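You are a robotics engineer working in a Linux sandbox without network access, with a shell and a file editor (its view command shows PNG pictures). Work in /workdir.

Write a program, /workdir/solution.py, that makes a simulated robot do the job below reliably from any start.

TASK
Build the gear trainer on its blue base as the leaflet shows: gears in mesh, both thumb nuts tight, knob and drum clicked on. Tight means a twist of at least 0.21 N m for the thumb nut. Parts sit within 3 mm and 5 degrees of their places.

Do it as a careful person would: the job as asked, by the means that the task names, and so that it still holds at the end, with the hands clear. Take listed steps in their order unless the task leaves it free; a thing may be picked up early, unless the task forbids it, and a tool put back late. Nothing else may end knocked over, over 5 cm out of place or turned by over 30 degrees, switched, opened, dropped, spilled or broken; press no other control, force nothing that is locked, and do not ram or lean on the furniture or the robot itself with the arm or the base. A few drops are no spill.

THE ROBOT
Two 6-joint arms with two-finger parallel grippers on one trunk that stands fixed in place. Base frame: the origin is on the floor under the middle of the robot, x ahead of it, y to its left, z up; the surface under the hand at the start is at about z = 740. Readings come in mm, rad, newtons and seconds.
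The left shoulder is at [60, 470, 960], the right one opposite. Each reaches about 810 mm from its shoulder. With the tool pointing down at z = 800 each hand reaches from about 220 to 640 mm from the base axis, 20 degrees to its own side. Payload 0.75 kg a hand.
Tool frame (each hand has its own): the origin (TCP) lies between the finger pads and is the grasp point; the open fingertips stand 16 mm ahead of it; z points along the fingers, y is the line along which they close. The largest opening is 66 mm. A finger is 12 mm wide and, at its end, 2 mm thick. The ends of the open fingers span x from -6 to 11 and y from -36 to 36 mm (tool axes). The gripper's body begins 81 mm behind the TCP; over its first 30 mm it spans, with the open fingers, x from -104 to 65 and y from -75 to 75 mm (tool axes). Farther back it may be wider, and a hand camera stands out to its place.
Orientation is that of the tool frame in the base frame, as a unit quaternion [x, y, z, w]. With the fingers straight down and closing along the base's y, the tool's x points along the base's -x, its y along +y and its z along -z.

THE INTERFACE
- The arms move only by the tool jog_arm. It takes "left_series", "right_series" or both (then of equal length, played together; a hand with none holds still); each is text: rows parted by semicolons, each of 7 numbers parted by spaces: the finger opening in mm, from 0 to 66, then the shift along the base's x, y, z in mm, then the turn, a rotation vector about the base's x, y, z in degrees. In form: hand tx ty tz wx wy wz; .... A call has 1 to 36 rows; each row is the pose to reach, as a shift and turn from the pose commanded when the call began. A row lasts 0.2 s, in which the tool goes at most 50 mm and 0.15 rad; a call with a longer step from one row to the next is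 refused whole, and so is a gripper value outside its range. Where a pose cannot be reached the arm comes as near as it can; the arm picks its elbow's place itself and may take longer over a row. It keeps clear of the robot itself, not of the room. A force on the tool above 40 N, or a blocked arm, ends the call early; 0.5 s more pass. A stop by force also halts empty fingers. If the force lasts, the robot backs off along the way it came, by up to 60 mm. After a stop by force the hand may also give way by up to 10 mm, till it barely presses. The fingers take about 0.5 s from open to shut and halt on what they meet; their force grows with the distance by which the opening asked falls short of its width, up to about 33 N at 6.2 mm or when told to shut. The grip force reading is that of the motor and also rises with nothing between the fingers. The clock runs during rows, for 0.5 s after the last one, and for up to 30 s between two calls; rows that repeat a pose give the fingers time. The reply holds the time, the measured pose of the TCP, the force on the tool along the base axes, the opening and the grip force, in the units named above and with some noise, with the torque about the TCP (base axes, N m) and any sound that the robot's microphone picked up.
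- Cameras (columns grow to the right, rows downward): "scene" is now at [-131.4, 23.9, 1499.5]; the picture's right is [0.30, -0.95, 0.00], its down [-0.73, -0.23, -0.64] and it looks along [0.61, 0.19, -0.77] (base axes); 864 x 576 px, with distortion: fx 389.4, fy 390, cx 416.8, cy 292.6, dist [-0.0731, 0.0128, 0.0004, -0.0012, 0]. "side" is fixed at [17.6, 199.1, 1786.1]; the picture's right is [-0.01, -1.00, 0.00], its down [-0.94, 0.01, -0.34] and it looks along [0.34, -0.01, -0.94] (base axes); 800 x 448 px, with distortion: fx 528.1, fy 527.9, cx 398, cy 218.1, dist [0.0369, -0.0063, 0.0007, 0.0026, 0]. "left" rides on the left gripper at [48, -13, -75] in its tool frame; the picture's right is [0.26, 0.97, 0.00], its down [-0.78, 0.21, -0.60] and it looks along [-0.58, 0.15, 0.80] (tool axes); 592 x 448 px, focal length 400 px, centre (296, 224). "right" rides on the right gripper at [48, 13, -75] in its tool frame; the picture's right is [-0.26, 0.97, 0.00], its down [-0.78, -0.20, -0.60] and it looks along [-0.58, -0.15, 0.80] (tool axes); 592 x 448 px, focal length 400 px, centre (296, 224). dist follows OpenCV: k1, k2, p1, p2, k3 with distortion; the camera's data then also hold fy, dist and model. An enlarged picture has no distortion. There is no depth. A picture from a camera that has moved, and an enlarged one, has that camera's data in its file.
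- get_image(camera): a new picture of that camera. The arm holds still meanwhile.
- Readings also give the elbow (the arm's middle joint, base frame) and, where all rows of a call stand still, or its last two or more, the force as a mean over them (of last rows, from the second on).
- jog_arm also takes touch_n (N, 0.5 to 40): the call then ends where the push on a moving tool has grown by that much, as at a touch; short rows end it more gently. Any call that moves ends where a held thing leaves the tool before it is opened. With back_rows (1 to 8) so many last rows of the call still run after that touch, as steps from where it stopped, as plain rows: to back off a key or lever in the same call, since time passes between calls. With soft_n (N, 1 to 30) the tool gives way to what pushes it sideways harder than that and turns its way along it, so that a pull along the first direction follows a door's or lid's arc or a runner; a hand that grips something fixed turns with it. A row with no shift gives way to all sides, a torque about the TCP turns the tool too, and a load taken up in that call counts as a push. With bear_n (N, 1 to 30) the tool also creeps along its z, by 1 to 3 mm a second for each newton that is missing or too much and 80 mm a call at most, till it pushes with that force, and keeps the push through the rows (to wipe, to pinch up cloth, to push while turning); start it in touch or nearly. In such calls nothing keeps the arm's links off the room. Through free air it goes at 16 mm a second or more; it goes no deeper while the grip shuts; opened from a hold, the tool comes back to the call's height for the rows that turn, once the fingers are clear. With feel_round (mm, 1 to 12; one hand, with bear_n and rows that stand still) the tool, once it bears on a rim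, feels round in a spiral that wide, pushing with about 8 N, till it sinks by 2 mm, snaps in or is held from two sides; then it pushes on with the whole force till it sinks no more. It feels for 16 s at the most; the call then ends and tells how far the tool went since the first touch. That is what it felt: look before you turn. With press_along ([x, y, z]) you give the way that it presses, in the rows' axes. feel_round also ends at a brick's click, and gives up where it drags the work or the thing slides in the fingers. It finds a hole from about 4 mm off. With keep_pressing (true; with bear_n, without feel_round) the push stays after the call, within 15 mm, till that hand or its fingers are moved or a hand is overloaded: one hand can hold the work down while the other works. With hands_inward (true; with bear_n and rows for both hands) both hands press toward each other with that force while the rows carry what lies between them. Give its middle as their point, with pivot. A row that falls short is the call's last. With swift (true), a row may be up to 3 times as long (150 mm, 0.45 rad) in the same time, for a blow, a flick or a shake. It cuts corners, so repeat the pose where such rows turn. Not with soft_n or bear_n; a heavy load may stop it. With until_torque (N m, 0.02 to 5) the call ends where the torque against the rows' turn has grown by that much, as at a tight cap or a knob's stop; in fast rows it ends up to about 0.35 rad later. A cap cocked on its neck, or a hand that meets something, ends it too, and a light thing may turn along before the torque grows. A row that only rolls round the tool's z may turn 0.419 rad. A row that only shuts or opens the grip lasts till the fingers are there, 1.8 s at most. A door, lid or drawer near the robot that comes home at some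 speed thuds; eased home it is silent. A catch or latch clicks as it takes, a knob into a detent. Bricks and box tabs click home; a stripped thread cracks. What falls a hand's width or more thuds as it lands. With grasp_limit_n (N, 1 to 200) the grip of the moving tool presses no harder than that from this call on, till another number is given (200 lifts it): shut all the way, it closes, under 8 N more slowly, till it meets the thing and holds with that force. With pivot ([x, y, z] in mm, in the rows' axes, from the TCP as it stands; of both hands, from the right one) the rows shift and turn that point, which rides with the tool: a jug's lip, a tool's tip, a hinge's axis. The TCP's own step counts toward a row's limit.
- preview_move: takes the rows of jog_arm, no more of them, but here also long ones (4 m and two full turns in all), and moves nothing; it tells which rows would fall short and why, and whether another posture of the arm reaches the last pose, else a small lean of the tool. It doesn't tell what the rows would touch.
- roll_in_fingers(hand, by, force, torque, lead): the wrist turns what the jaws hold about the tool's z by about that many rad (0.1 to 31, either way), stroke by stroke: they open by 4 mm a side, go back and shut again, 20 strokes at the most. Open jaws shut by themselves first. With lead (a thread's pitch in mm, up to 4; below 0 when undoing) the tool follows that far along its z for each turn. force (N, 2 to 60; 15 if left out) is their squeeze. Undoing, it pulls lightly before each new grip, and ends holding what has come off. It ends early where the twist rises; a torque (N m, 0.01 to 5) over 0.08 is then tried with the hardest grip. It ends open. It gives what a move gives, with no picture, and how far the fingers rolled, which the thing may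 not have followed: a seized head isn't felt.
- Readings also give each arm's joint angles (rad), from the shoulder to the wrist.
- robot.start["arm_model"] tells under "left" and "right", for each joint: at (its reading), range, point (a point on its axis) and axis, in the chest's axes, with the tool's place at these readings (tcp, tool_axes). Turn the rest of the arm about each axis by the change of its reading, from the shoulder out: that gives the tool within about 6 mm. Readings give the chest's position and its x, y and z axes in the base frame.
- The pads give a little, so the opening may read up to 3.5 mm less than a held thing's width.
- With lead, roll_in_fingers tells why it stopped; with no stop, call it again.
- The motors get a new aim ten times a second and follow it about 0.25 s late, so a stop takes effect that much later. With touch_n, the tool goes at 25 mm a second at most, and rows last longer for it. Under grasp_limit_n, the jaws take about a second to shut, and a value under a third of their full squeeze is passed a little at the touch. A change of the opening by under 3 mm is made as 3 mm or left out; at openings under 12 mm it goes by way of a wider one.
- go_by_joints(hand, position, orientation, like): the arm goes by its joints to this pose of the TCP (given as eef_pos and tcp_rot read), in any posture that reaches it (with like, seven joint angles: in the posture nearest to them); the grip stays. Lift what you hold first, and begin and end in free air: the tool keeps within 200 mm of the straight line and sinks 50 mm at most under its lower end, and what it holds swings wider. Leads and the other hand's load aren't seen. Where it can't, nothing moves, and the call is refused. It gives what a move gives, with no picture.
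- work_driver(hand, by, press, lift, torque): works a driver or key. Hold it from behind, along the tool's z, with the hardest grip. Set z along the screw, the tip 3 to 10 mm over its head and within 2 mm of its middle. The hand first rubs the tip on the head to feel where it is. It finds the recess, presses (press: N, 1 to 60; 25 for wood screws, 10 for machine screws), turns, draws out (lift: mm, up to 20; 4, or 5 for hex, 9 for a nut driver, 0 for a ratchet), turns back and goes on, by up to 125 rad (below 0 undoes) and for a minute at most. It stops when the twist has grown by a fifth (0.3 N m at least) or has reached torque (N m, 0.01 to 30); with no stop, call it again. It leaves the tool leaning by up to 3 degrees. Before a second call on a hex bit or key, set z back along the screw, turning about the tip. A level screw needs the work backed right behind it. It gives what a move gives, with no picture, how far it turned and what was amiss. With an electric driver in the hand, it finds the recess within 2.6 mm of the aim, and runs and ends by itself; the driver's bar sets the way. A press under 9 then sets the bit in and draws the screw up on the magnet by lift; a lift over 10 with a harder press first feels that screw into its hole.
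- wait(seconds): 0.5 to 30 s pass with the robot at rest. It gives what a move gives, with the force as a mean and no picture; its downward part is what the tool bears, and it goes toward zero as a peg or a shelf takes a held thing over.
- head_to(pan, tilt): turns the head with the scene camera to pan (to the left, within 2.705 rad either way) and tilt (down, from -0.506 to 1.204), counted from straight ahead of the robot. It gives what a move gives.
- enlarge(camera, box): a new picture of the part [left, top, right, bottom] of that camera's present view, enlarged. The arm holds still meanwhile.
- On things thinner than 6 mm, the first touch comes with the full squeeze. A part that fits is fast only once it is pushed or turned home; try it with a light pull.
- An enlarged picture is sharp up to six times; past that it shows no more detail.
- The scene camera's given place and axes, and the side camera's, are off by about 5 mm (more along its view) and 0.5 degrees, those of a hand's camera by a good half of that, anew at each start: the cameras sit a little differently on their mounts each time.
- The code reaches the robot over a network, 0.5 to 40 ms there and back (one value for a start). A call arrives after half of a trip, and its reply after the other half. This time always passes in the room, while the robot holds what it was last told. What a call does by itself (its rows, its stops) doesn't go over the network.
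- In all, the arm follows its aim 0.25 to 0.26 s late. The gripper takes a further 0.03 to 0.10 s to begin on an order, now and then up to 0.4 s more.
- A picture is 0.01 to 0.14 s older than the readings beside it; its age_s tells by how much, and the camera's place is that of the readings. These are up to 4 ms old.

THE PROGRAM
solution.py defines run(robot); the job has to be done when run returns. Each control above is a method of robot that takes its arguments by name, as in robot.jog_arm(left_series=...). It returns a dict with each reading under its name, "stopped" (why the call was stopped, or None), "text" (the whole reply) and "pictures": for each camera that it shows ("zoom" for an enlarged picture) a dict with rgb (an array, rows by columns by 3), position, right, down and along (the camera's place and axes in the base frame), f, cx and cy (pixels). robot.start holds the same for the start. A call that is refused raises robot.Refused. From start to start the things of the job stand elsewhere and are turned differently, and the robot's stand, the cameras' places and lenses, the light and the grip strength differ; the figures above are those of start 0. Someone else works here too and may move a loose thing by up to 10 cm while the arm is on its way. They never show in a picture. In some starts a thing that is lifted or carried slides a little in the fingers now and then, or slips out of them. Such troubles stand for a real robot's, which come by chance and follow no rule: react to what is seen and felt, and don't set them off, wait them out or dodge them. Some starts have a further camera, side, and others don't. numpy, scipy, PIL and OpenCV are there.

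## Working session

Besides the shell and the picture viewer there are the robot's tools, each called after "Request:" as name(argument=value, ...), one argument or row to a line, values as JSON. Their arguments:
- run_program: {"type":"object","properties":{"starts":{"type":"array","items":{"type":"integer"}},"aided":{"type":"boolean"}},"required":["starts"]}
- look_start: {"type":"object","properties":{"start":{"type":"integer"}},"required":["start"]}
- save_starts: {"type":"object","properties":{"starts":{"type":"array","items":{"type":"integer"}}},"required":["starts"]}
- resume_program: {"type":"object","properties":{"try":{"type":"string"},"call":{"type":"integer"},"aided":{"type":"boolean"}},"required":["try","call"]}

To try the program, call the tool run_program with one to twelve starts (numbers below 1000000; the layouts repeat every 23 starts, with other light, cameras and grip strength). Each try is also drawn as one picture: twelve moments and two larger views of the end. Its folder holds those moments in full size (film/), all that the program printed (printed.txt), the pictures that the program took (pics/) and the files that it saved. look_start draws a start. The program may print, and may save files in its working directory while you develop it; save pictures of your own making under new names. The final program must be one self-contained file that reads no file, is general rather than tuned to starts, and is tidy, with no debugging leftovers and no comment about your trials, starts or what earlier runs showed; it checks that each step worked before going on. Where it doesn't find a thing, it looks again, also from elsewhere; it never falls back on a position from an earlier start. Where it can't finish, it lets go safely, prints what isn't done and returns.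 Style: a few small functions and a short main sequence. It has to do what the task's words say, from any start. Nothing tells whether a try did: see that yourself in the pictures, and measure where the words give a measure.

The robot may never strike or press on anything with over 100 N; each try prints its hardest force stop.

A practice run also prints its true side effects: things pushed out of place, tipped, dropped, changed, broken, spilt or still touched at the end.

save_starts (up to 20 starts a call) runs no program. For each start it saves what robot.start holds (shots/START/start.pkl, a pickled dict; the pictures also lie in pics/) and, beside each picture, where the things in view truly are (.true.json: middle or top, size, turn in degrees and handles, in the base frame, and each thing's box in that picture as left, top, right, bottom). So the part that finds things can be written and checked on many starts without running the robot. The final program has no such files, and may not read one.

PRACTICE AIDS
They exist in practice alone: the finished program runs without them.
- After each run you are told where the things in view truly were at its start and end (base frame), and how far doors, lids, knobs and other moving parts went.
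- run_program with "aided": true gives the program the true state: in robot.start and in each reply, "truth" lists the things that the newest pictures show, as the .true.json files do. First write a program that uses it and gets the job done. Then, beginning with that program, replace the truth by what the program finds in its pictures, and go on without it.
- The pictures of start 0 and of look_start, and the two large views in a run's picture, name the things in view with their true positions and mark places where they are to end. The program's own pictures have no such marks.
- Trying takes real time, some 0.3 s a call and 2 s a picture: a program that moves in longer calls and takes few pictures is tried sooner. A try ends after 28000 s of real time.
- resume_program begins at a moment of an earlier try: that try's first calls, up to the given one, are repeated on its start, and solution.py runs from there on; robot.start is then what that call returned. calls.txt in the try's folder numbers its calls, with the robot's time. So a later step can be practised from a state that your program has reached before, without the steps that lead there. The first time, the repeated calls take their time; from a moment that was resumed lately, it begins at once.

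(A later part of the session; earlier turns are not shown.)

View /tmp/m0.png

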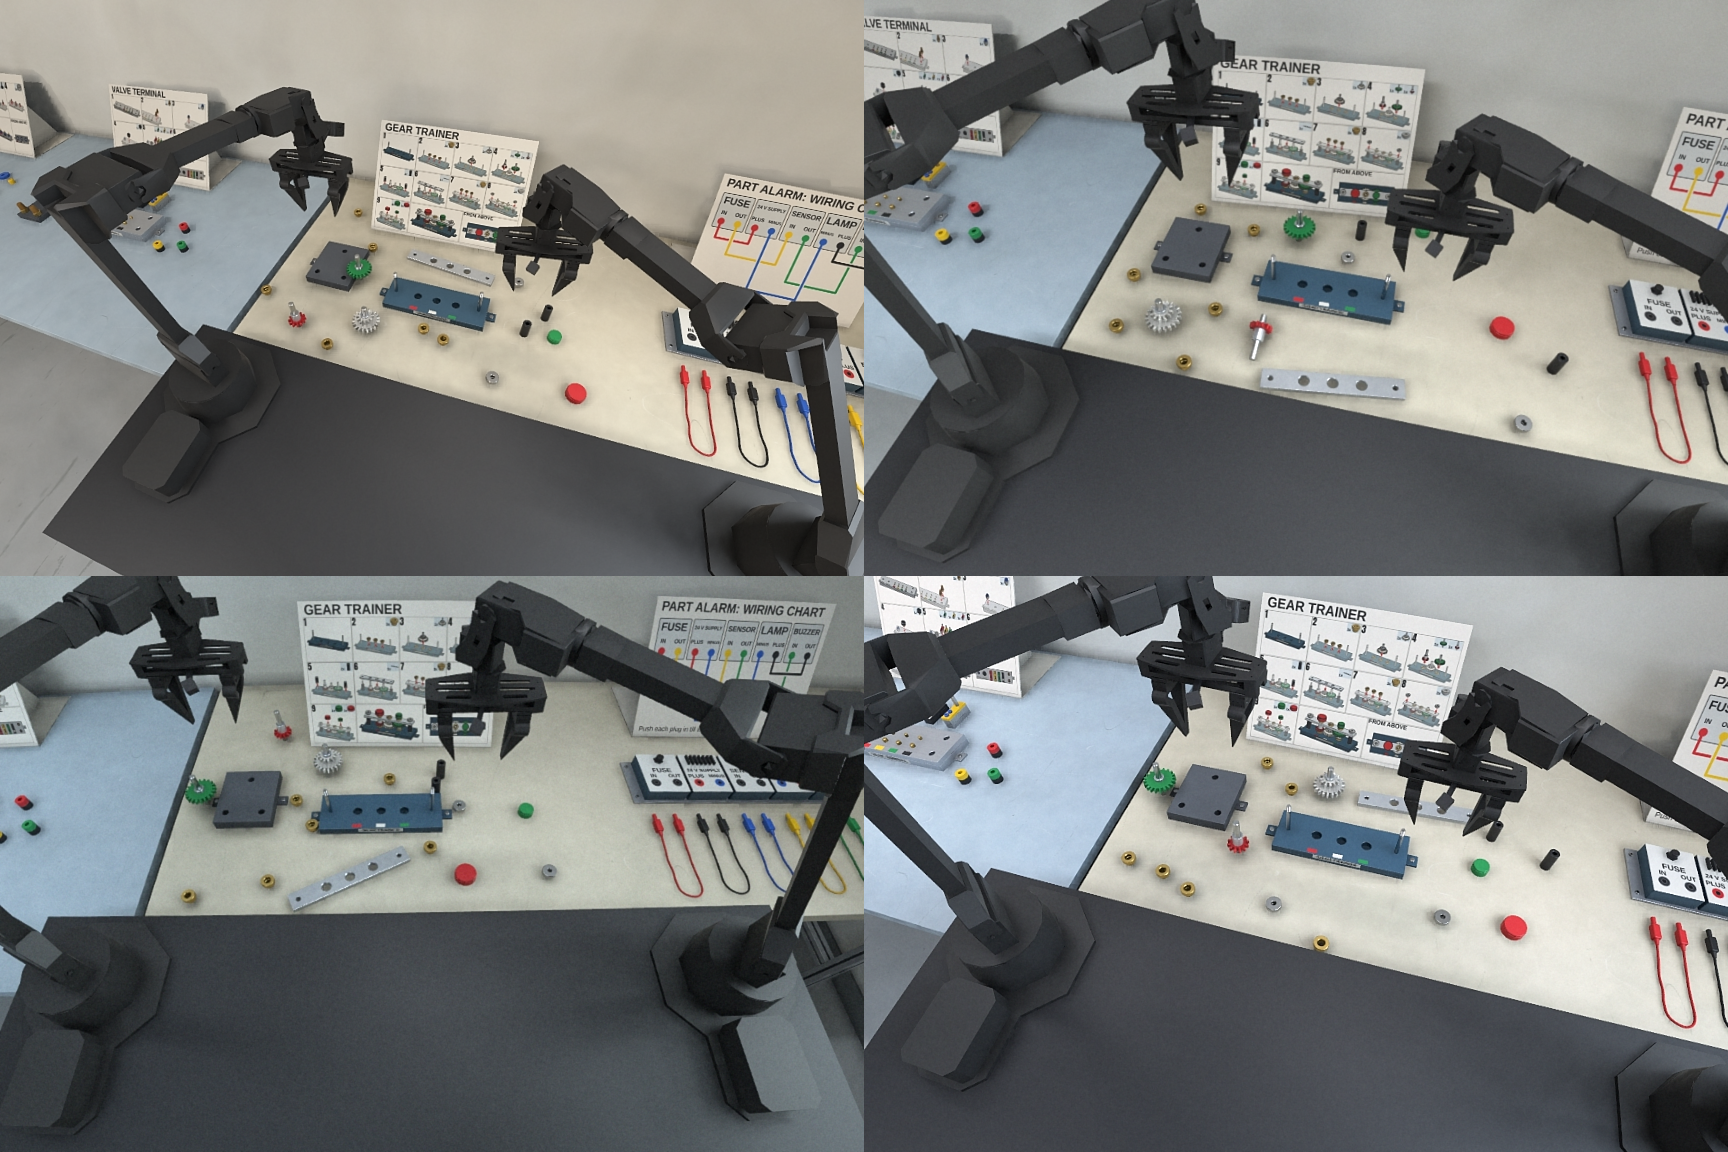

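View /tmp/m1.png

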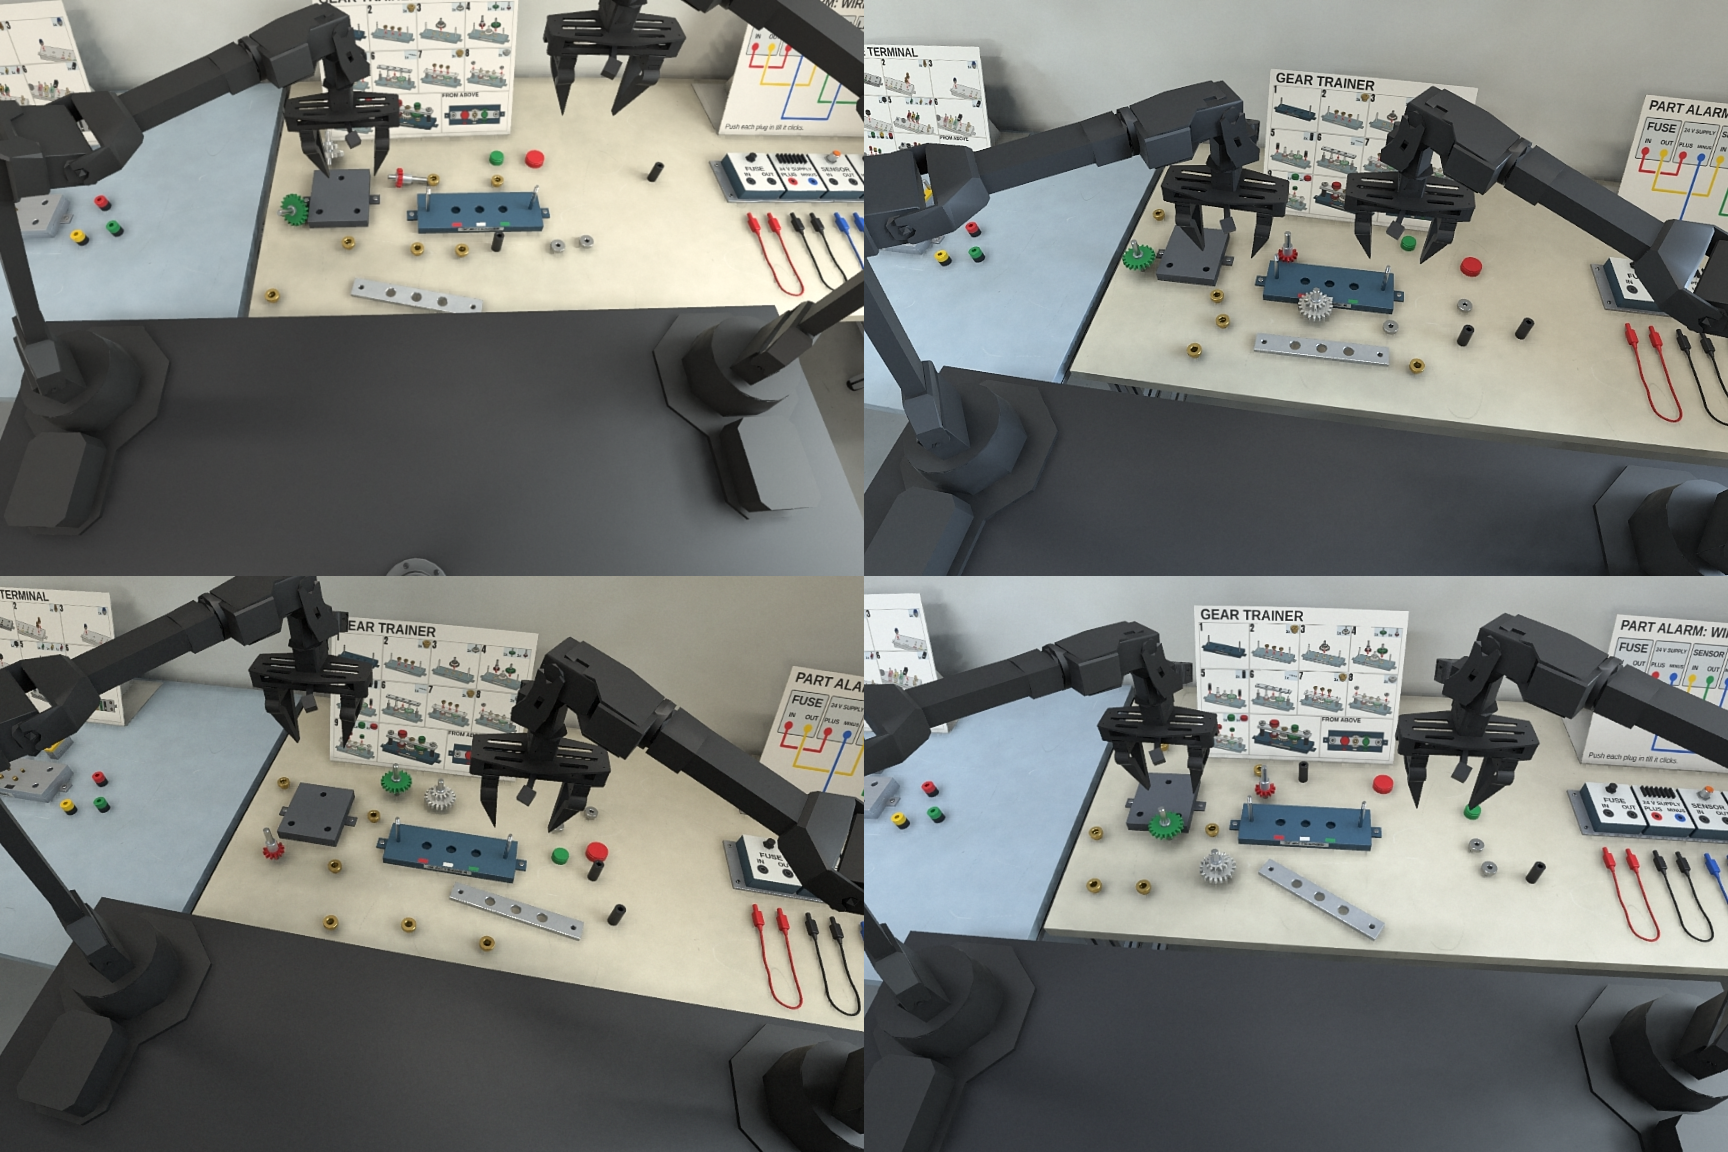

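View /tmp/m2.png

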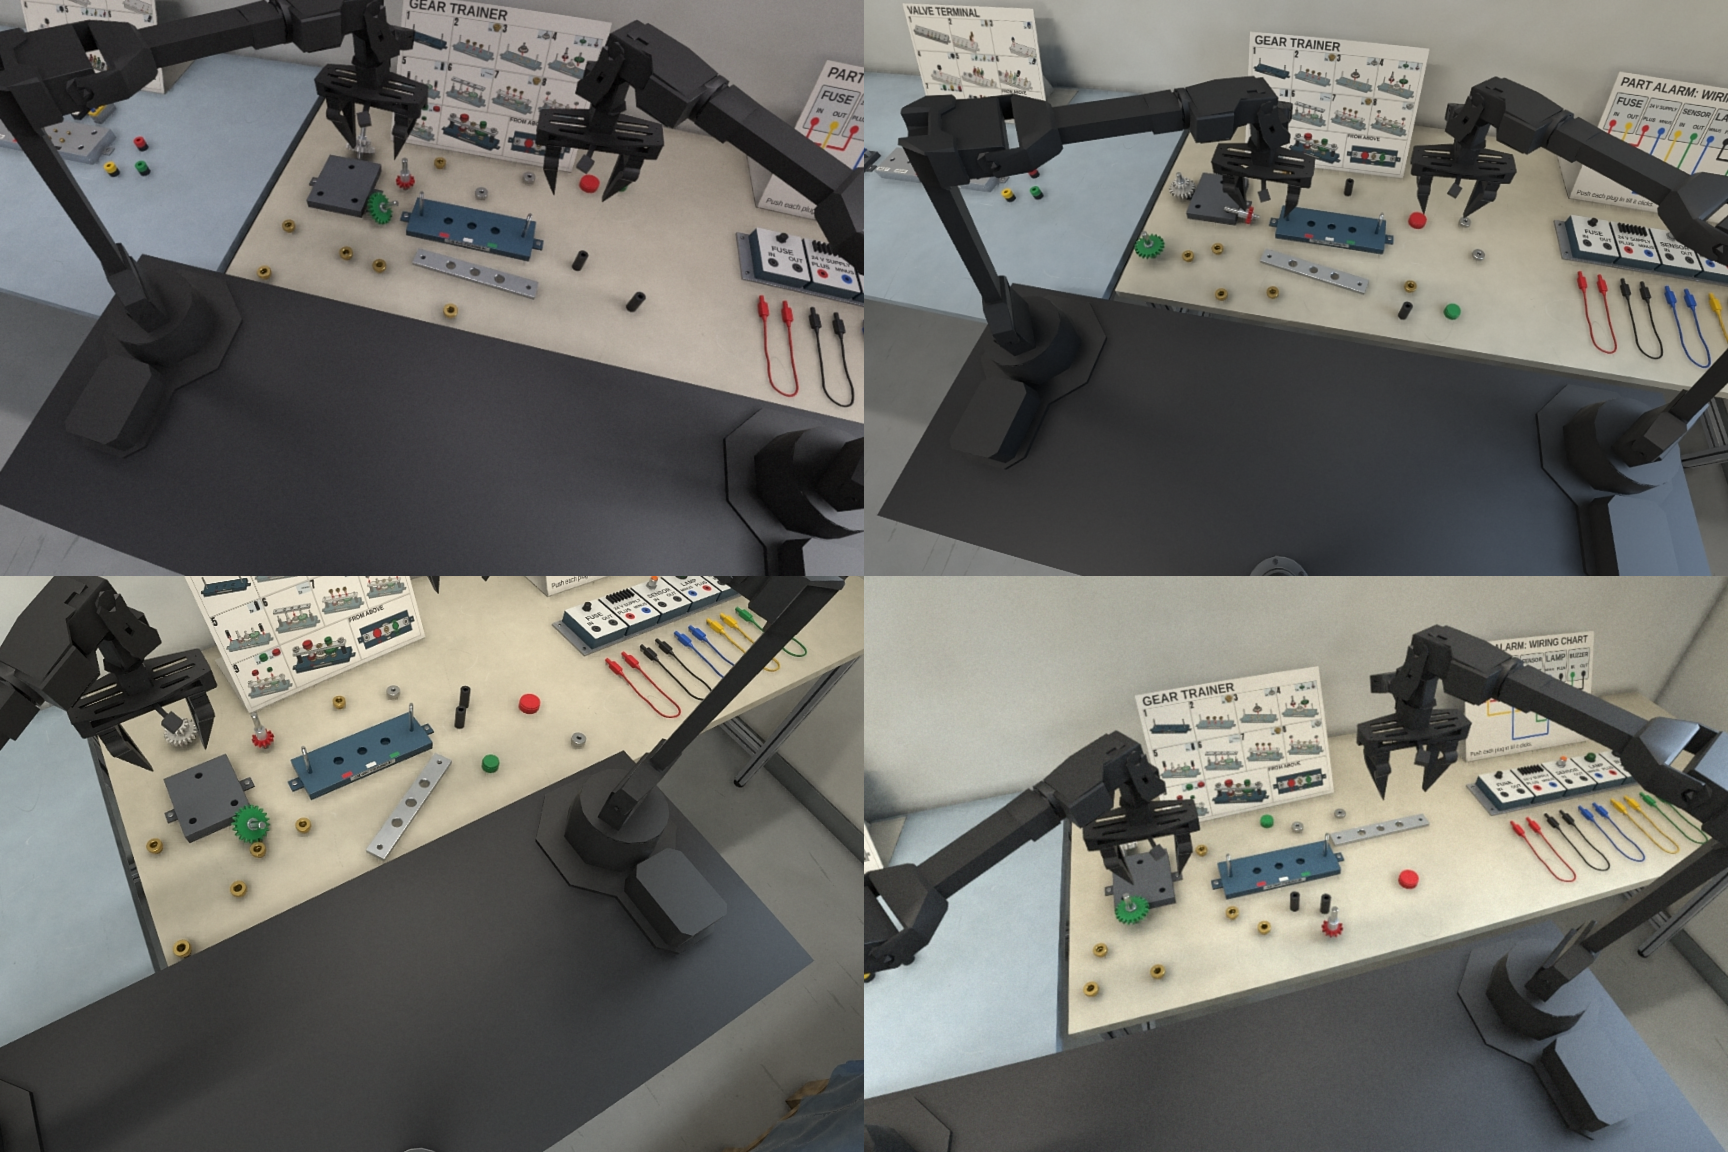

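```bash
cd /workdir; cat > solution.py <<'EOF'
import numpy as np, os, sys, time
def rows(g, d, n, w=(0,0,0), hold=0):
    out=[]
    for i in list(range(1,n+1))+[n]*hold:
        v=np.r_[np.array(d,float)*i/n, np.array(w,float)*i/n]
        out.append(f"{g:.1f} "+" ".join(f"{x:.2f}" for x in v))
    return "; ".join(out)
def show(tag,r,h='left'):
    print(tag, r['time'], r[h+'_eef_pos'], r[h+'_tcp_rot'], r[h+'_contact_force'], r[h+'_finger_gap'], r['stopped'], list(r['pictures']))
def run(robot):
    print(os.getcwd(), os.cpu_count(), sys.version, [a for a in dir(robot) if not a.startswith('_')])
    t=time.time()
    r=robot.jog_arm(left_series=rows(66,(0,-200,-100),8))
    print(r['text']); print(list(r)); print(time.time()-t)
    show('a',r)
    r=robot.wait(seconds=1); show('w',r)
    for i in range(8):
        r=robot.jog_arm(left_series=rows(66,(1,0,0),1)); show('x+1',r)
    for i in range(8):
        r=robot.jog_arm(left_series=rows(66,(-1,0,0),1)); show('x-1',r)
    for i in range(8):
        r=robot.jog_arm(left_series=rows(66,(0,0,2),1)); show('z+2',r)
    for i in range(8):
        r=robot.jog_arm(left_series=rows(66,(0,0,-2),1)); show('z-2',r)
    print(time.time()-t)
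    r=robot.preview_move(left_series=rows(66,(0,-300,0),3)); print(r['text'])
    r=robot.get_image(camera='left'); print(r['text'], time.time()-t)
    r=robot.head_to(pan=0.2,tilt=0.9); print(r['text'], list(r['pictures']))
EOF
```

```text
(no output)
```

Request:
run_program(
  starts=[0],
)

```text
start 0: the program ran to its end; ended at 28 s after 37 calls; force stops 0; side effects: none; picture: runs/003_start0/film.png
truly, at the start (base frame, mm): brass bush middle [346.0, 116.0, 748.0], turned -64.0 degrees; brass bush middle [357.0, 585.0, 748.0], turned 105.0 degrees; brass bush middle [256.0, 364.0, 748.0], turned -83.0 degrees; brass bush middle [583.0, 382.0, 748.0], turned 131.0 degrees; brass bush middle [362.0, 168.0, 748.0], turned 103.0 degrees; brass bush middle [713.0, 482.0, 748.0], turned -30.0 degrees; red gear shaft middle [290.0, 456.0, 782.0], turned -151.0 degrees; white gear shaft middle [336.0, 300.0, 776.0], turned 109.0 degrees; green gear shaft middle [473.0, 373.0, 782.0], turned -105.0 degrees; bearing bridge middle [578.0, 159.0, 745.0], turned -98.0 degrees; spacer pillar middle [484.0, -102.0, 762.0], turned -17.0 degrees; spacer pillar middle [424.0, -59.0, 762.0], turned 155.0 degrees; thumb nut middle [285.0, -9.0, 747.0], turned -87.0 degrees; thumb nut middle [575.0, -24.0, 747.0], turned -147.0 degrees; hand knob middle [300.0, -184.0, 748.0], turned 111.0 degrees; output drum middle [431.0, -128.0, 748.0], turned 168.0 degrees
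truly, at the end (base frame, mm): brass bush middle [346.0, 116.0, 748.0], turned -64.0 degrees; brass bush middle [357.0, 585.0, 748.0], turned 105.0 degrees; brass bush middle [256.0, 364.0, 748.0], turned -83.0 degrees; brass bush middle [583.0, 382.0, 748.0], turned 131.0 degrees; brass bush middle [362.0, 168.0, 748.0], turned 103.0 degrees; brass bush middle [713.0, 482.0, 748.0], turned -30.0 degrees; red gear shaft middle [290.0, 456.0, 782.0], turned -151.0 degrees; white gear shaft middle [336.0, 300.0, 776.0], turned 109.0 degrees; green gear shaft middle [473.0, 373.0, 782.0], turned -105.0 degrees; bearing bridge middle [578.0, 159.0, 745.0], turned -98.0 degrees; spacer pillar middle [484.0, -102.0, 762.0], turned -17.0 degrees; spacer pillar middle [424.0, -59.0, 762.0], turned 155.0 degrees; thumb nut middle [285.0, -9.0, 747.0], turned -87.0 degrees; thumb nut middle [575.0, -24.0, 747.0], turned -147.0 degrees; hand knob middle [300.0, -184.0, 748.0], turned 111.0 degrees; output drum middle [431.0, -128.0, 748.0], turned 168.0 degrees
, -5.4, 1.5] 66.1 None []
x-1 15.1 [396.6, 193.5, 926.0] [0.001, 1.0, 0.009, -0.007] [8.2, -5.8, 1.7] 66.1 None []
z+2 15.8 [396.3, 193.5, 925.7] [0.001, 1.0, 0.009, -0.007] [6.3, -4.3, -1.7] 66.1 None []
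z+2 16.5 [395.3, 194.0, 925.6] [0.001, 1.0, 0.01, -0.01] [2.2, -1.4, -3.7] 66.1 None []
z+2 17.2 [394.6, 194.9, 926.0] [0.001, 1.0, 0.012, -0.011] [1.0, -0.4, -5.9] 66.1 None []
z+2 17.9 [394.1, 195.3, 926.4] [0.001, 1.0, 0.013, -0.013] [-0.5, 0.2, -5.8] 66.1 None []
z+2 18.6 [393.5, 195.6, 927.6] [0.001, 1.0, 0.014, -0.014] [0.5, -0.2, -6.6] 66.1 None []
z+2 19.4 [393.6, 195.5, 929.7] [0.001, 1.0, 0.014, -0.014] [0.3, -1.2, -6.6] 66.1 None []
z+2 20.1 [393.7, 195.2, 931.0] [0.001, 1.0, 0.014, -0.014] [0.7, -0.6, -6.2] 66.1 None []
z+2 20.8 [394.3, 194.8, 933.2] [0.001, 1.0, 0.014, -0.014] [0.3, 0.4, -7.0] 66.1 None []
z-2 21.5 [394.3, 194.8, 934.3] [0.001, 1.0, 0.013, -0.013] [7.1, -4.9, -2.7] 66.1 None []
z-2 22.2 [394.9, 193.8, 934.4] [0.001, 1.0, 0.012, -0.011] [5.3, -4.6, -2.2] 66.1 None []
z-2 22.9 [395.6, 193.0, 934.3] [0.001, 1.0, 0.009, -0.009] [7.5, -5.8, 0.7] 66.1 None []
z-2 23.6 [396.0, 192.7, 933.8] [0.001, 1.0, 0.009, -0.007] [7.8, -7.1, 0.7] 66.1 None []
z-2 24.4 [395.6, 192.7, 932.0] [0.001, 1.0, 0.008, -0.006] [6.9, -6.1, 1.5] 66.1 None []
z-2 25.1 [395.5, 192.7, 931.1] [0.001, 1.0, 0.008, -0.006] [7.5, -5.0, 1.8] 66.1 None []
z-2 25.8 [395.6, 192.9, 929.8] [0.001, 1.0, 0.007, -0.005] [7.0, -5.1, 2.2] 66.1 None []
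z-2 26.5 [395.4, 193.1, 928.2] [0.001, 1.0, 0.007, -0.004] [5.4, -5.8, 2.1] 66.1 None []
14.80067753791809
left hand would fall short: row 2, 3 (row 2: the arm would meet the other arm; short by 78.0 mm and 0.0 rad; no clear posture reaches the last pose from here)
taken 15.463035106658936
time: 27.6
left_eef_pos: [395.3, 193.2, 928.0]
left_tcp_rot: [0.001, 1.0, 0.007, -0.005]
left_contact_force: [5.1, -4.5, 1.8]
left_ft_torque: [0.15, 0.2, 0.03]
left_finger_gap: 66.1
left_gripper_force: 0.0
left_joint angles: [0.691, 0.332, 0.0, 1.566, -0.003, 1.26, 0.691]
left_elbow: [179.0, 371.9, 1224.0]
right_eef_pos: [351.3, -25.2, 985.0]
right_tcp_rot: [-0.002, 1.0, -0.005, -0.005]
right_contact_force: [-1.1, -1.7, -0.3]
right_ft_torque: [0.0, -0.01, -0.04]
right_finger_gap: 66.1
right_gripper_force: 0.1
right_joint angles: [0.99, 0.686, 0.0, 0.784, 0.003, 1.688, 0.984]
right_elbow: [190.0, -273.1, 1154.1]
chest position: [-0.0, 0.1, 960.0]
chest axes: [[1.0, 0.0, 0.0], [0.0, 1.0, 0.0], [0.0, 0.0, 1.0]]
head pan, tilt: [0.199, 0.902] []
```

```bash
cd /workdir; d=$(ls -d runs/* | tail -1); cat $d/printed.txt; ls $d/pics
```

```text
/workdir/runs/003_start0 2 3.13.15 (main, Aug  5 2026, 12:25:43) [GCC 15.3.0] ['Refused', 'start']
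time: 2.1
left_eef_pos: [393.5, 195.2, 929.5]
left_tcp_rot: [0.003, 1.0, 0.008, -0.007]
left_contact_force: [-7.4, 6.2, 0.4]
left_ft_torque: [0.17, 0.24, -0.02]
left_finger_gap: 66.1
left_gripper_force: 0.1
left_joint angles: [0.691, 0.325, 0.0, 1.573, -0.003, 1.265, 0.686]
left_elbow: [177.1, 373.0, 1225.2]
right_eef_pos: [351.1, -25.5, 984.9]
right_tcp_rot: [-0.002, 1.0, -0.006, -0.005]
right_contact_force: [-1.6, -2.8, -0.3]
right_ft_torque: [-0.04, -0.06, -0.01]
right_finger_gap: 66.1
right_gripper_force: 0.1
right_joint angles: [0.99, 0.686, 0.0, 0.785, 0.003, 1.688, 0.984]
right_elbow: [189.9, -272.8, 1155.1]
left joints allow a turn about the tool's z of: [3.665, -2.269]
chest position: [-0.0, 0.1, 960.0]
chest axes: [[1.0, 0.0, 0.0], [0.0, 1.0, 0.0], [0.0, 0.0, 1.0]]
head pan, tilt: [0.307, 0.873]
['stopped', 'text', 'time', 'left_eef_pos', 'left_tcp_rot', 'left_contact_force', 'left_ft_torque', 'left_finger_gap', 'left_gripper_force', 'left_joint angles', 'left_elbow', 'right_eef_pos', 'right_tcp_rot', 'right_contact_force', 'right_ft_torque', 'right_finger_gap', 'right_gripper_force', 'right_joint angles', 'right_elbow', "left joints allow a turn about the tool's z of", 'chest position', 'chest axes', 'head pan, tilt', 'pictures']
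1.0026633739471436
a 2.1 [393.5, 195.2, 929.5] [0.003, 1.0, 0.008, -0.007] [-7.4, 6.2, 0.4] 66.1 None []
w 3.6 [393.9, 195.1, 929.4] [0.002, 1.0, 0.008, -0.006] [-7.0, 6.6, 0.5] 66.1 None []
x+1 4.4 [394.0, 195.0, 929.4] [0.002, 1.0, 0.008, -0.006] [-6.9, 5.2, 0.3] 66.1 None []
x+1 5.1 [394.2, 194.9, 929.5] [0.002, 1.0, 0.007, -0.006] [-8.3, 5.9, 1.2] 66.1 None []
x+1 5.8 [395.6, 194.3, 930.0] [0.002, 1.0, 0.006, -0.004] [-8.9, 6.6, -1.5] 66.1 None []
x+1 6.5 [397.0, 193.3, 929.8] [0.001, 1.0, 0.006, -0.004] [-8.7, 7.4, -1.1] 66.1 None []
x+1 7.2 [398.7, 193.6, 929.7] [0.001, 1.0, 0.005, -0.004] [-9.8, 7.2, -1.4] 66.1 None []
x+1 7.9 [399.2, 193.5, 929.4] [0.001, 1.0, 0.005, -0.004] [-9.1, 7.5, -1.7] 66.1 None []
x+1 8.7 [399.6, 193.2, 929.0] [0.001, 1.0, 0.006, -0.004] [-9.6, 6.3, -2.0] 66.1 None []
x+1 9.4 [400.3, 192.9, 929.5] [0.001, 1.0, 0.005, -0.004] [-9.1, 6.9, -2.4] 66.1 None []
x-1 10.1 [400.4, 192.8, 929.6] [0.001, 1.0, 0.005, -0.004] [-5.5, 3.4, -0.7] 66.1 None []
x-1 10.8 [400.4, 192.8, 929.5] [0.001, 1.0, 0.005, -0.004] [-3.2, 2.0, 0.6] 66.1 None []
x-1 11.5 [400.4, 192.8, 929.5] [0.001, 1.0, 0.005, -0.004] [3.4, -2.8, 2.4] 66.1 None []
x-1 12.2 [400.4, 192.8, 929.4] [0.001, 1.0, 0.005, -0.004] [2.7, -2.0, 1.7] 66.1 None []
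x-1 12.9 [399.4, 193.4, 928.1] [0.001, 1.0, 0.007, -0.005] [6.0, -4.6, 1.7] 66.1 None []
x-1 13.7 [398.4, 193.9, 927.1] [0.001, 1.0, 0.008, -0.006] [7.1, -5.1, 1.3] 66.1 None []
x-1 14.4 [397.8, 193.8, 927.1] [0.001, 1.0, 0.008, -0.007] [7.3, -5.4, 1.5] 66.1 None []
x-1 15.1 [396.6, 193.5, 926.0] [0.001, 1.0, 0.009, -0.007] [8.2, -5.8, 1.7] 66.1 None []
z+2 15.8 [396.3, 193.5, 925.7] [0.001, 1.0, 0.009, -0.007] [6.3, -4.3, -1.7] 66.1 None []
z+2 16.5 [395.3, 194.0, 925.6] [0.001, 1.0, 0.01, -0.01] [2.2, -1.4, -3.7] 66.1 None []
z+2 17.2 [394.6, 194.9, 926.0] [0.001, 1.0, 0.012, -0.011] [1.0, -0.4, -5.9] 66.1 None []
z+2 17.9 [394.1, 195.3, 926.4] [0.001, 1.0, 0.013, -0.013] [-0.5, 0.2, -5.8] 66.1 None []
z+2 18.6 [393.5, 195.6, 927.6] [0.001, 1.0, 0.014, -0.014] [0.5, -0.2, -6.6] 66.1 None []
z+2 19.4 [393.6, 195.5, 929.7] [0.001, 1.0, 0.014, -0.014] [0.3, -1.2, -6.6] 66.1 None []
z+2 20.1 [393.7, 195.2, 931.0] [0.001, 1.0, 0.014, -0.014] [0.7, -0.6, -6.2] 66.1 None []
z+2 20.8 [394.3, 194.8, 933.2] [0.001, 1.0, 0.014, -0.014] [0.3, 0.4, -7.0] 66.1 None []
z-2 21.5 [394.3, 194.8, 934.3] [0.001, 1.0, 0.013, -0.013] [7.1, -4.9, -2.7] 66.1 None []
z-2 22.2 [394.9, 193.8, 934.4] [0.001, 1.0, 0.012, -0.011] [5.3, -4.6, -2.2] 66.1 None []
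z-2 22.9 [395.6, 193.0, 934.3] [0.001, 1.0, 0.009, -0.009] [7.5, -5.8, 0.7] 66.1 None []
z-2 23.6 [396.0, 192.7, 933.8] [0.001, 1.0, 0.009, -0.007] [7.8, -7.1, 0.7] 66.1 None []
z-2 24.4 [395.6, 192.7, 932.0] [0.001, 1.0, 0.008, -0.006] [6.9, -6.1, 1.5] 66.1 None []
z-2 25.1 [395.5, 192.7, 931.1] [0.001, 1.0, 0.008, -0.006] [7.5, -5.0, 1.8] 66.1 None []
z-2 25.8 [395.6, 192.9, 929.8] [0.001, 1.0, 0.007, -0.005] [7.0, -5.1, 2.2] 66.1 None []
z-2 26.5 [395.4, 193.1, 928.2] [0.001, 1.0, 0.007, -0.004] [5.4, -5.8, 2.1] 66.1 None []
14.80067753791809
left hand would fall short: row 2, 3 (row 2: the arm would meet the other arm; short by 78.0 mm and 0.0 rad; no clear posture reaches the last pose from here)
taken 15.463035106658936
time: 27.6
left_eef_pos: [395.3, 193.2, 928.0]
left_tcp_rot: [0.001, 1.0, 0.007, -0.005]
left_contact_force: [5.1, -4.5, 1.8]
left_ft_torque: [0.15, 0.2, 0.03]
left_finger_gap: 66.1
left_gripper_force: 0.0
left_joint angles: [0.691, 0.332, 0.0, 1.566, -0.003, 1.26, 0.691]
left_elbow: [179.0, 371.9, 1224.0]
right_eef_pos: [351.3, -25.2, 985.0]
right_tcp_rot: [-0.002, 1.0, -0.005, -0.005]
right_contact_force: [-1.1, -1.7, -0.3]
right_ft_torque: [0.0, -0.01, -0.04]
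right_finger_gap: 66.1
right_gripper_force: 0.1
right_joint angles: [0.99, 0.686, 0.0, 0.784, 0.003, 1.688, 0.984]
right_elbow: [190.0, -273.1, 1154.1]
chest position: [-0.0, 0.1, 960.0]
chest axes: [[1.0, 0.0, 0.0], [0.0, 1.0, 0.0], [0.0, 0.0, 1.0]]
head pan, tilt: [0.199, 0.902] []
000_left.json
000_left.png
000_right.json
000_right.png
000_scene.json
000_scene.png
000_side.json
000_side.png
040_left.json
040_left.png
```

```bash
mkdir -p /workdir/dev && cd /workdir && cat > dev/kin.py <<'EOF'
import numpy as np, pickle
from scipy.spatial.transform import Rotation as Rot
SIDE={'left':-1,'right':1}
UPPER, FORE, HAND, KINK = 305.85, 300.0, 200.0, 0.19595
def rz(a): c,s=np.cos(a),np.sin(a); return np.array([[c,-s,0],[s,c,0],[0,0,1.]])
def ry(a): c,s=np.cos(a),np.sin(a); return np.array([[c,0,s],[0,1.,0],[-s,0,c]])
def rx(a): c,s=np.cos(a),np.sin(a); return np.array([[1.,0,0],[0,c,-s],[0,s,c]])
def pose(R,p):
    T=np.eye(4); T[:3,:3]=R; T[:3,3]=p; return T
def shoulder(h): return np.array([60.,-470.*SIDE[h],960.])
def fk(h,q,full=False):
    s=SIDE[h]; R1=rz(s*q[0]); e=shoulder(h)+R1@ry(q[1]+KINK)[:,2]*UPPER
    R3=R1@ry(q[1]+q[2]); w=e+R3[:,2]*FORE
    R4=R3@rz(s*q[3]); R=R4@ry(q[4])@rz(s*q[5])
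    T=pose(R,w+R[:,2]*HAND)
    if full:
        return T,[shoulder(h),shoulder(h),e,w,w,w],[np.array([0,0,s*1.]),R1[:,1],R1[:,1],s*R3[:,2],R4[:,1],s*R[:,2]]
    return T
def jac(h,q):
    T,P,A=fk(h,q,True)
    return np.array([np.r_[np.cross(a,T[:3,3]-p),a] for p,a in zip(P,A)]).T
def ik(h,T):
    s=SIDE[h]; R=T[:3,:3]; w=T[:3,3]-R[:,2]*HAND-shoulder(h)
    az=np.arctan2(w[1],w[0]); d=np.linalg.norm(w)
    c=(d*d-UPPER**2-FORE**2)/(2*UPPER*FORE)
    if abs(c)>1: return None
    bend=np.arccos(c)
    a=np.arctan2(np.hypot(w[0],w[1]),w[2])-np.arctan2(FORE*np.sin(bend),UPPER+FORE*c)
    q2=a-KINK; q3=bend+KINK
    M=(rz(az)@ry(q2+q3)).T@R
    q5=np.arccos(np.clip(M[2,2],-1,1)); q4=np.arctan2(M[1,2],M[0,2]); q6=np.arctan2(M[2,1],-M[2,0])
    if abs(q4)>np.pi/2:
        q5=-q5; q4=(q4+2*np.pi)%(2*np.pi)-np.pi; q6=(q6+2*np.pi)%(2*np.pi)-np.pi
    return np.array([s*az,q2,q3,s*q4,q5,s*q6])
def read(r,h): return pose(Rot.from_quat(r[h+'_tcp_rot']).as_matrix(), r[h+'_eef_pos'])
def joints(r,h): return np.delete(np.array(r[h+'_joint angles']),2)
DOWN=np.diag([-1.,1,-1])
class Rec:
    def __init__(s,robot):
        s.robot=robot; s.log=[]; s.cmd={h:read(robot.start,h) for h in SIDE}; s.gap={h:66. for h in SIDE}; s.r=robot.start
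    def call(s,name,tag=None,**kw):
        r=getattr(s.robot,name)(**kw)
        s.log.append(dict(name=name,kw=kw,tag=tag,cmd={h:s.cmd[h].copy() for h in SIDE},r=r))
        if 'left_eef_pos' in r: s.r=r
        return r
    def move(s,h,T,gap=None,step=30,hold=0,tag=None,**kw):
        if gap is not None: s.gap[h]=gap
        C=s.cmd[h]; d=T[:3,3]-C[:3,3]; w=Rot.from_matrix(T[:3,:3]@C[:3,:3].T).as_rotvec()
        n=int(max(1,np.ceil(np.linalg.norm(d)/step),np.ceil(np.linalg.norm(w)/0.13)))
        rows="; ".join(f"{s.gap[h]:.1f} "+" ".join(f"{x:.3f}" for x in np.r_[d,np.degrees(w)]*i/n) for i in list(range(1,n+1))+[n]*hold)
        s.cmd[h]=T.copy()
        return s.call('jog_arm',tag,**{h+'_series':rows},**kw)
    def save(s): pickle.dump((s.robot.start,s.log),open('log.pkl','wb'))
EOF
python3 - <<'EOF'
import sys; sys.path.insert(0,'/workdir/dev')
from kin import *
for s in range(6):
    d=pickle.load(open(f'/workdir/shots/{s}/start.pkl','rb'))
    for h in SIDE:
        q=np.delete(d['arm_model'][h]['at'],2); T=fk(h,q)
        print(s,h,np.round(T[:3,3]-np.array(d['arm_model'][h]['tcp'])-[0,0,960],2), np.round(T[:3,3]-d[h+'_eef_pos'],2), np.round(ik(h,read(d,h))-q,4))
EOF
cat > solution.py <<'EOF'
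import sys; sys.path.insert(0,'/workdir/dev')
from kin import *
def run(robot):
    b=Rec(robot)
    b.move('right',pose(DOWN,[330,-350,1000]))
    for h,p in (('left',[380,200,900]),('right',[400,-30,900])):
        if h=='right': b.move('left',pose(DOWN,[330,450,1000]))
        T=pose(DOWN,p); b.move(h,T); q0=ik(h,T)
        for j in range(6):
            for a in (0.06,0.0,-0.06,-0.04,-0.035,-0.03,-0.02,0.0):
                q=q0.copy(); q[j]+=a
                b.move(h,fk(h,q),tag=(h,j,a))
    b.save()
EOF
```

```text
0 left [-0.06  0.08 -0.19] [-0.06 -0.02 -0.29] [-0.0001 -0.0002 -0.0007 -0.0001  0.0005  0.0001]
0 right [-0.06  0.01 -0.36] [ 0.04 -0.19 -0.46] [ 0.0004 -0.0008 -0.0002 -0.0005 -0.0006  0.0015]
1 left [-0.04  0.02 -0.27] [ 0.06  0.02 -0.27] [ 0.0002 -0.0006 -0.0001 -0.     -0.0001  0.0011]
1 right [-0.14  0.02 -0.33] [-0.04  0.02 -0.43] [ 0.0003 -0.0004 -0.0008 -0.001   0.0008  0.0001]
2 left [-0.11 -0.07 -0.28] [-0.21  0.03 -0.48] [-0.0001  0.0005 -0.0023 -0.0002  0.0017  0.0011]
2 right [-0.11 -0.04 -0.27] [-0.01  0.16 -0.27] [-0.0002 -0.0009  0.0006 -0.0001 -0.0002  0.0003]
3 left [-0.1  -0.03 -0.25] [-0.1  -0.13 -0.45] [ 0.0001 -0.0012 -0.0001 -0.001  -0.0005  0.0006]
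3 right [-0.11 -0.   -0.3 ] [-0.01  0.1  -0.3 ] [ 0.0006 -0.0009  0.0005 -0.0018 -0.0003  0.0021]
4 left [-0.09  0.   -0.23] [-0.29  0.1  -0.23] [ 0.0006  0.0005 -0.0015 -0.0023  0.0004  0.0016]
4 right [-0.06 -0.   -0.23] [ 0.04 -0.   -0.23] [-0.0001 -0.0006 -0.0001  0.0003 -0.0002  0.0011]
5 left [-0.14 -0.   -0.26] [-0.24 -0.1  -0.26] [-0.0002 -0.0002 -0.0005 -0.0008  0.0001  0.0007]
5 right [-0.07  0.06 -0.2 ] [-0.07 -0.14 -0.2 ] [ 0.0007 -0.0001 -0.0006 -0.0015 -0.0003  0.0012]
```

Request:
run_program(
  starts=[0],
)

```text
start 0: the program ran to its end; ended at 81 s after 100 calls; force stops 0; side effects: none; picture: runs/004_start0/film.png
truly, at the start (base frame, mm): brass bush middle [346.0, 116.0, 748.0], turned -64.0 degrees; brass bush middle [357.0, 585.0, 748.0], turned 105.0 degrees; brass bush middle [256.0, 364.0, 748.0], turned -83.0 degrees; brass bush middle [583.0, 382.0, 748.0], turned 131.0 degrees; brass bush middle [362.0, 168.0, 748.0], turned 103.0 degrees; brass bush middle [713.0, 482.0, 748.0], turned -30.0 degrees; red gear shaft middle [290.0, 456.0, 782.0], turned -151.0 degrees; white gear shaft middle [336.0, 300.0, 776.0], turned 109.0 degrees; green gear shaft middle [473.0, 373.0, 782.0], turned -105.0 degrees; bearing bridge middle [578.0, 159.0, 745.0], turned -98.0 degrees; spacer pillar middle [484.0, -102.0, 762.0], turned -17.0 degrees; spacer pillar middle [424.0, -59.0, 762.0], turned 155.0 degrees; thumb nut middle [285.0, -9.0, 747.0], turned -87.0 degrees; thumb nut middle [575.0, -24.0, 747.0], turned -147.0 degrees; hand knob middle [300.0, -184.0, 748.0], turned 111.0 degrees; output drum middle [431.0, -128.0, 748.0], turned 168.0 degrees
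truly, at the end (base frame, mm): brass bush middle [346.0, 116.0, 748.0], turned -64.0 degrees; brass bush middle [357.0, 585.0, 748.0], turned 105.0 degrees; brass bush middle [256.0, 364.0, 748.0], turned -83.0 degrees; brass bush middle [583.0, 382.0, 748.0], turned 131.0 degrees; brass bush middle [362.0, 168.0, 748.0], turned 103.0 degrees; brass bush middle [713.0, 482.0, 748.0], turned -30.0 degrees; red gear shaft middle [290.0, 456.0, 782.0], turned -151.0 degrees; white gear shaft middle [336.0, 300.0, 776.0], turned 109.0 degrees; green gear shaft middle [473.0, 373.0, 782.0], turned -105.0 degrees; bearing bridge middle [578.0, 159.0, 745.0], turned -98.0 degrees; spacer pillar middle [484.0, -102.0, 762.0], turned -17.0 degrees; spacer pillar middle [424.0, -59.0, 762.0], turned 155.0 degrees; thumb nut middle [285.0, -9.0, 747.0], turned -87.0 degrees; thumb nut middle [575.0, -24.0, 747.0], turned -147.0 degrees; hand knob middle [300.0, -184.0, 748.0], turned 111.0 degrees; output drum middle [431.0, -128.0, 748.0], turned 168.0 degrees
```

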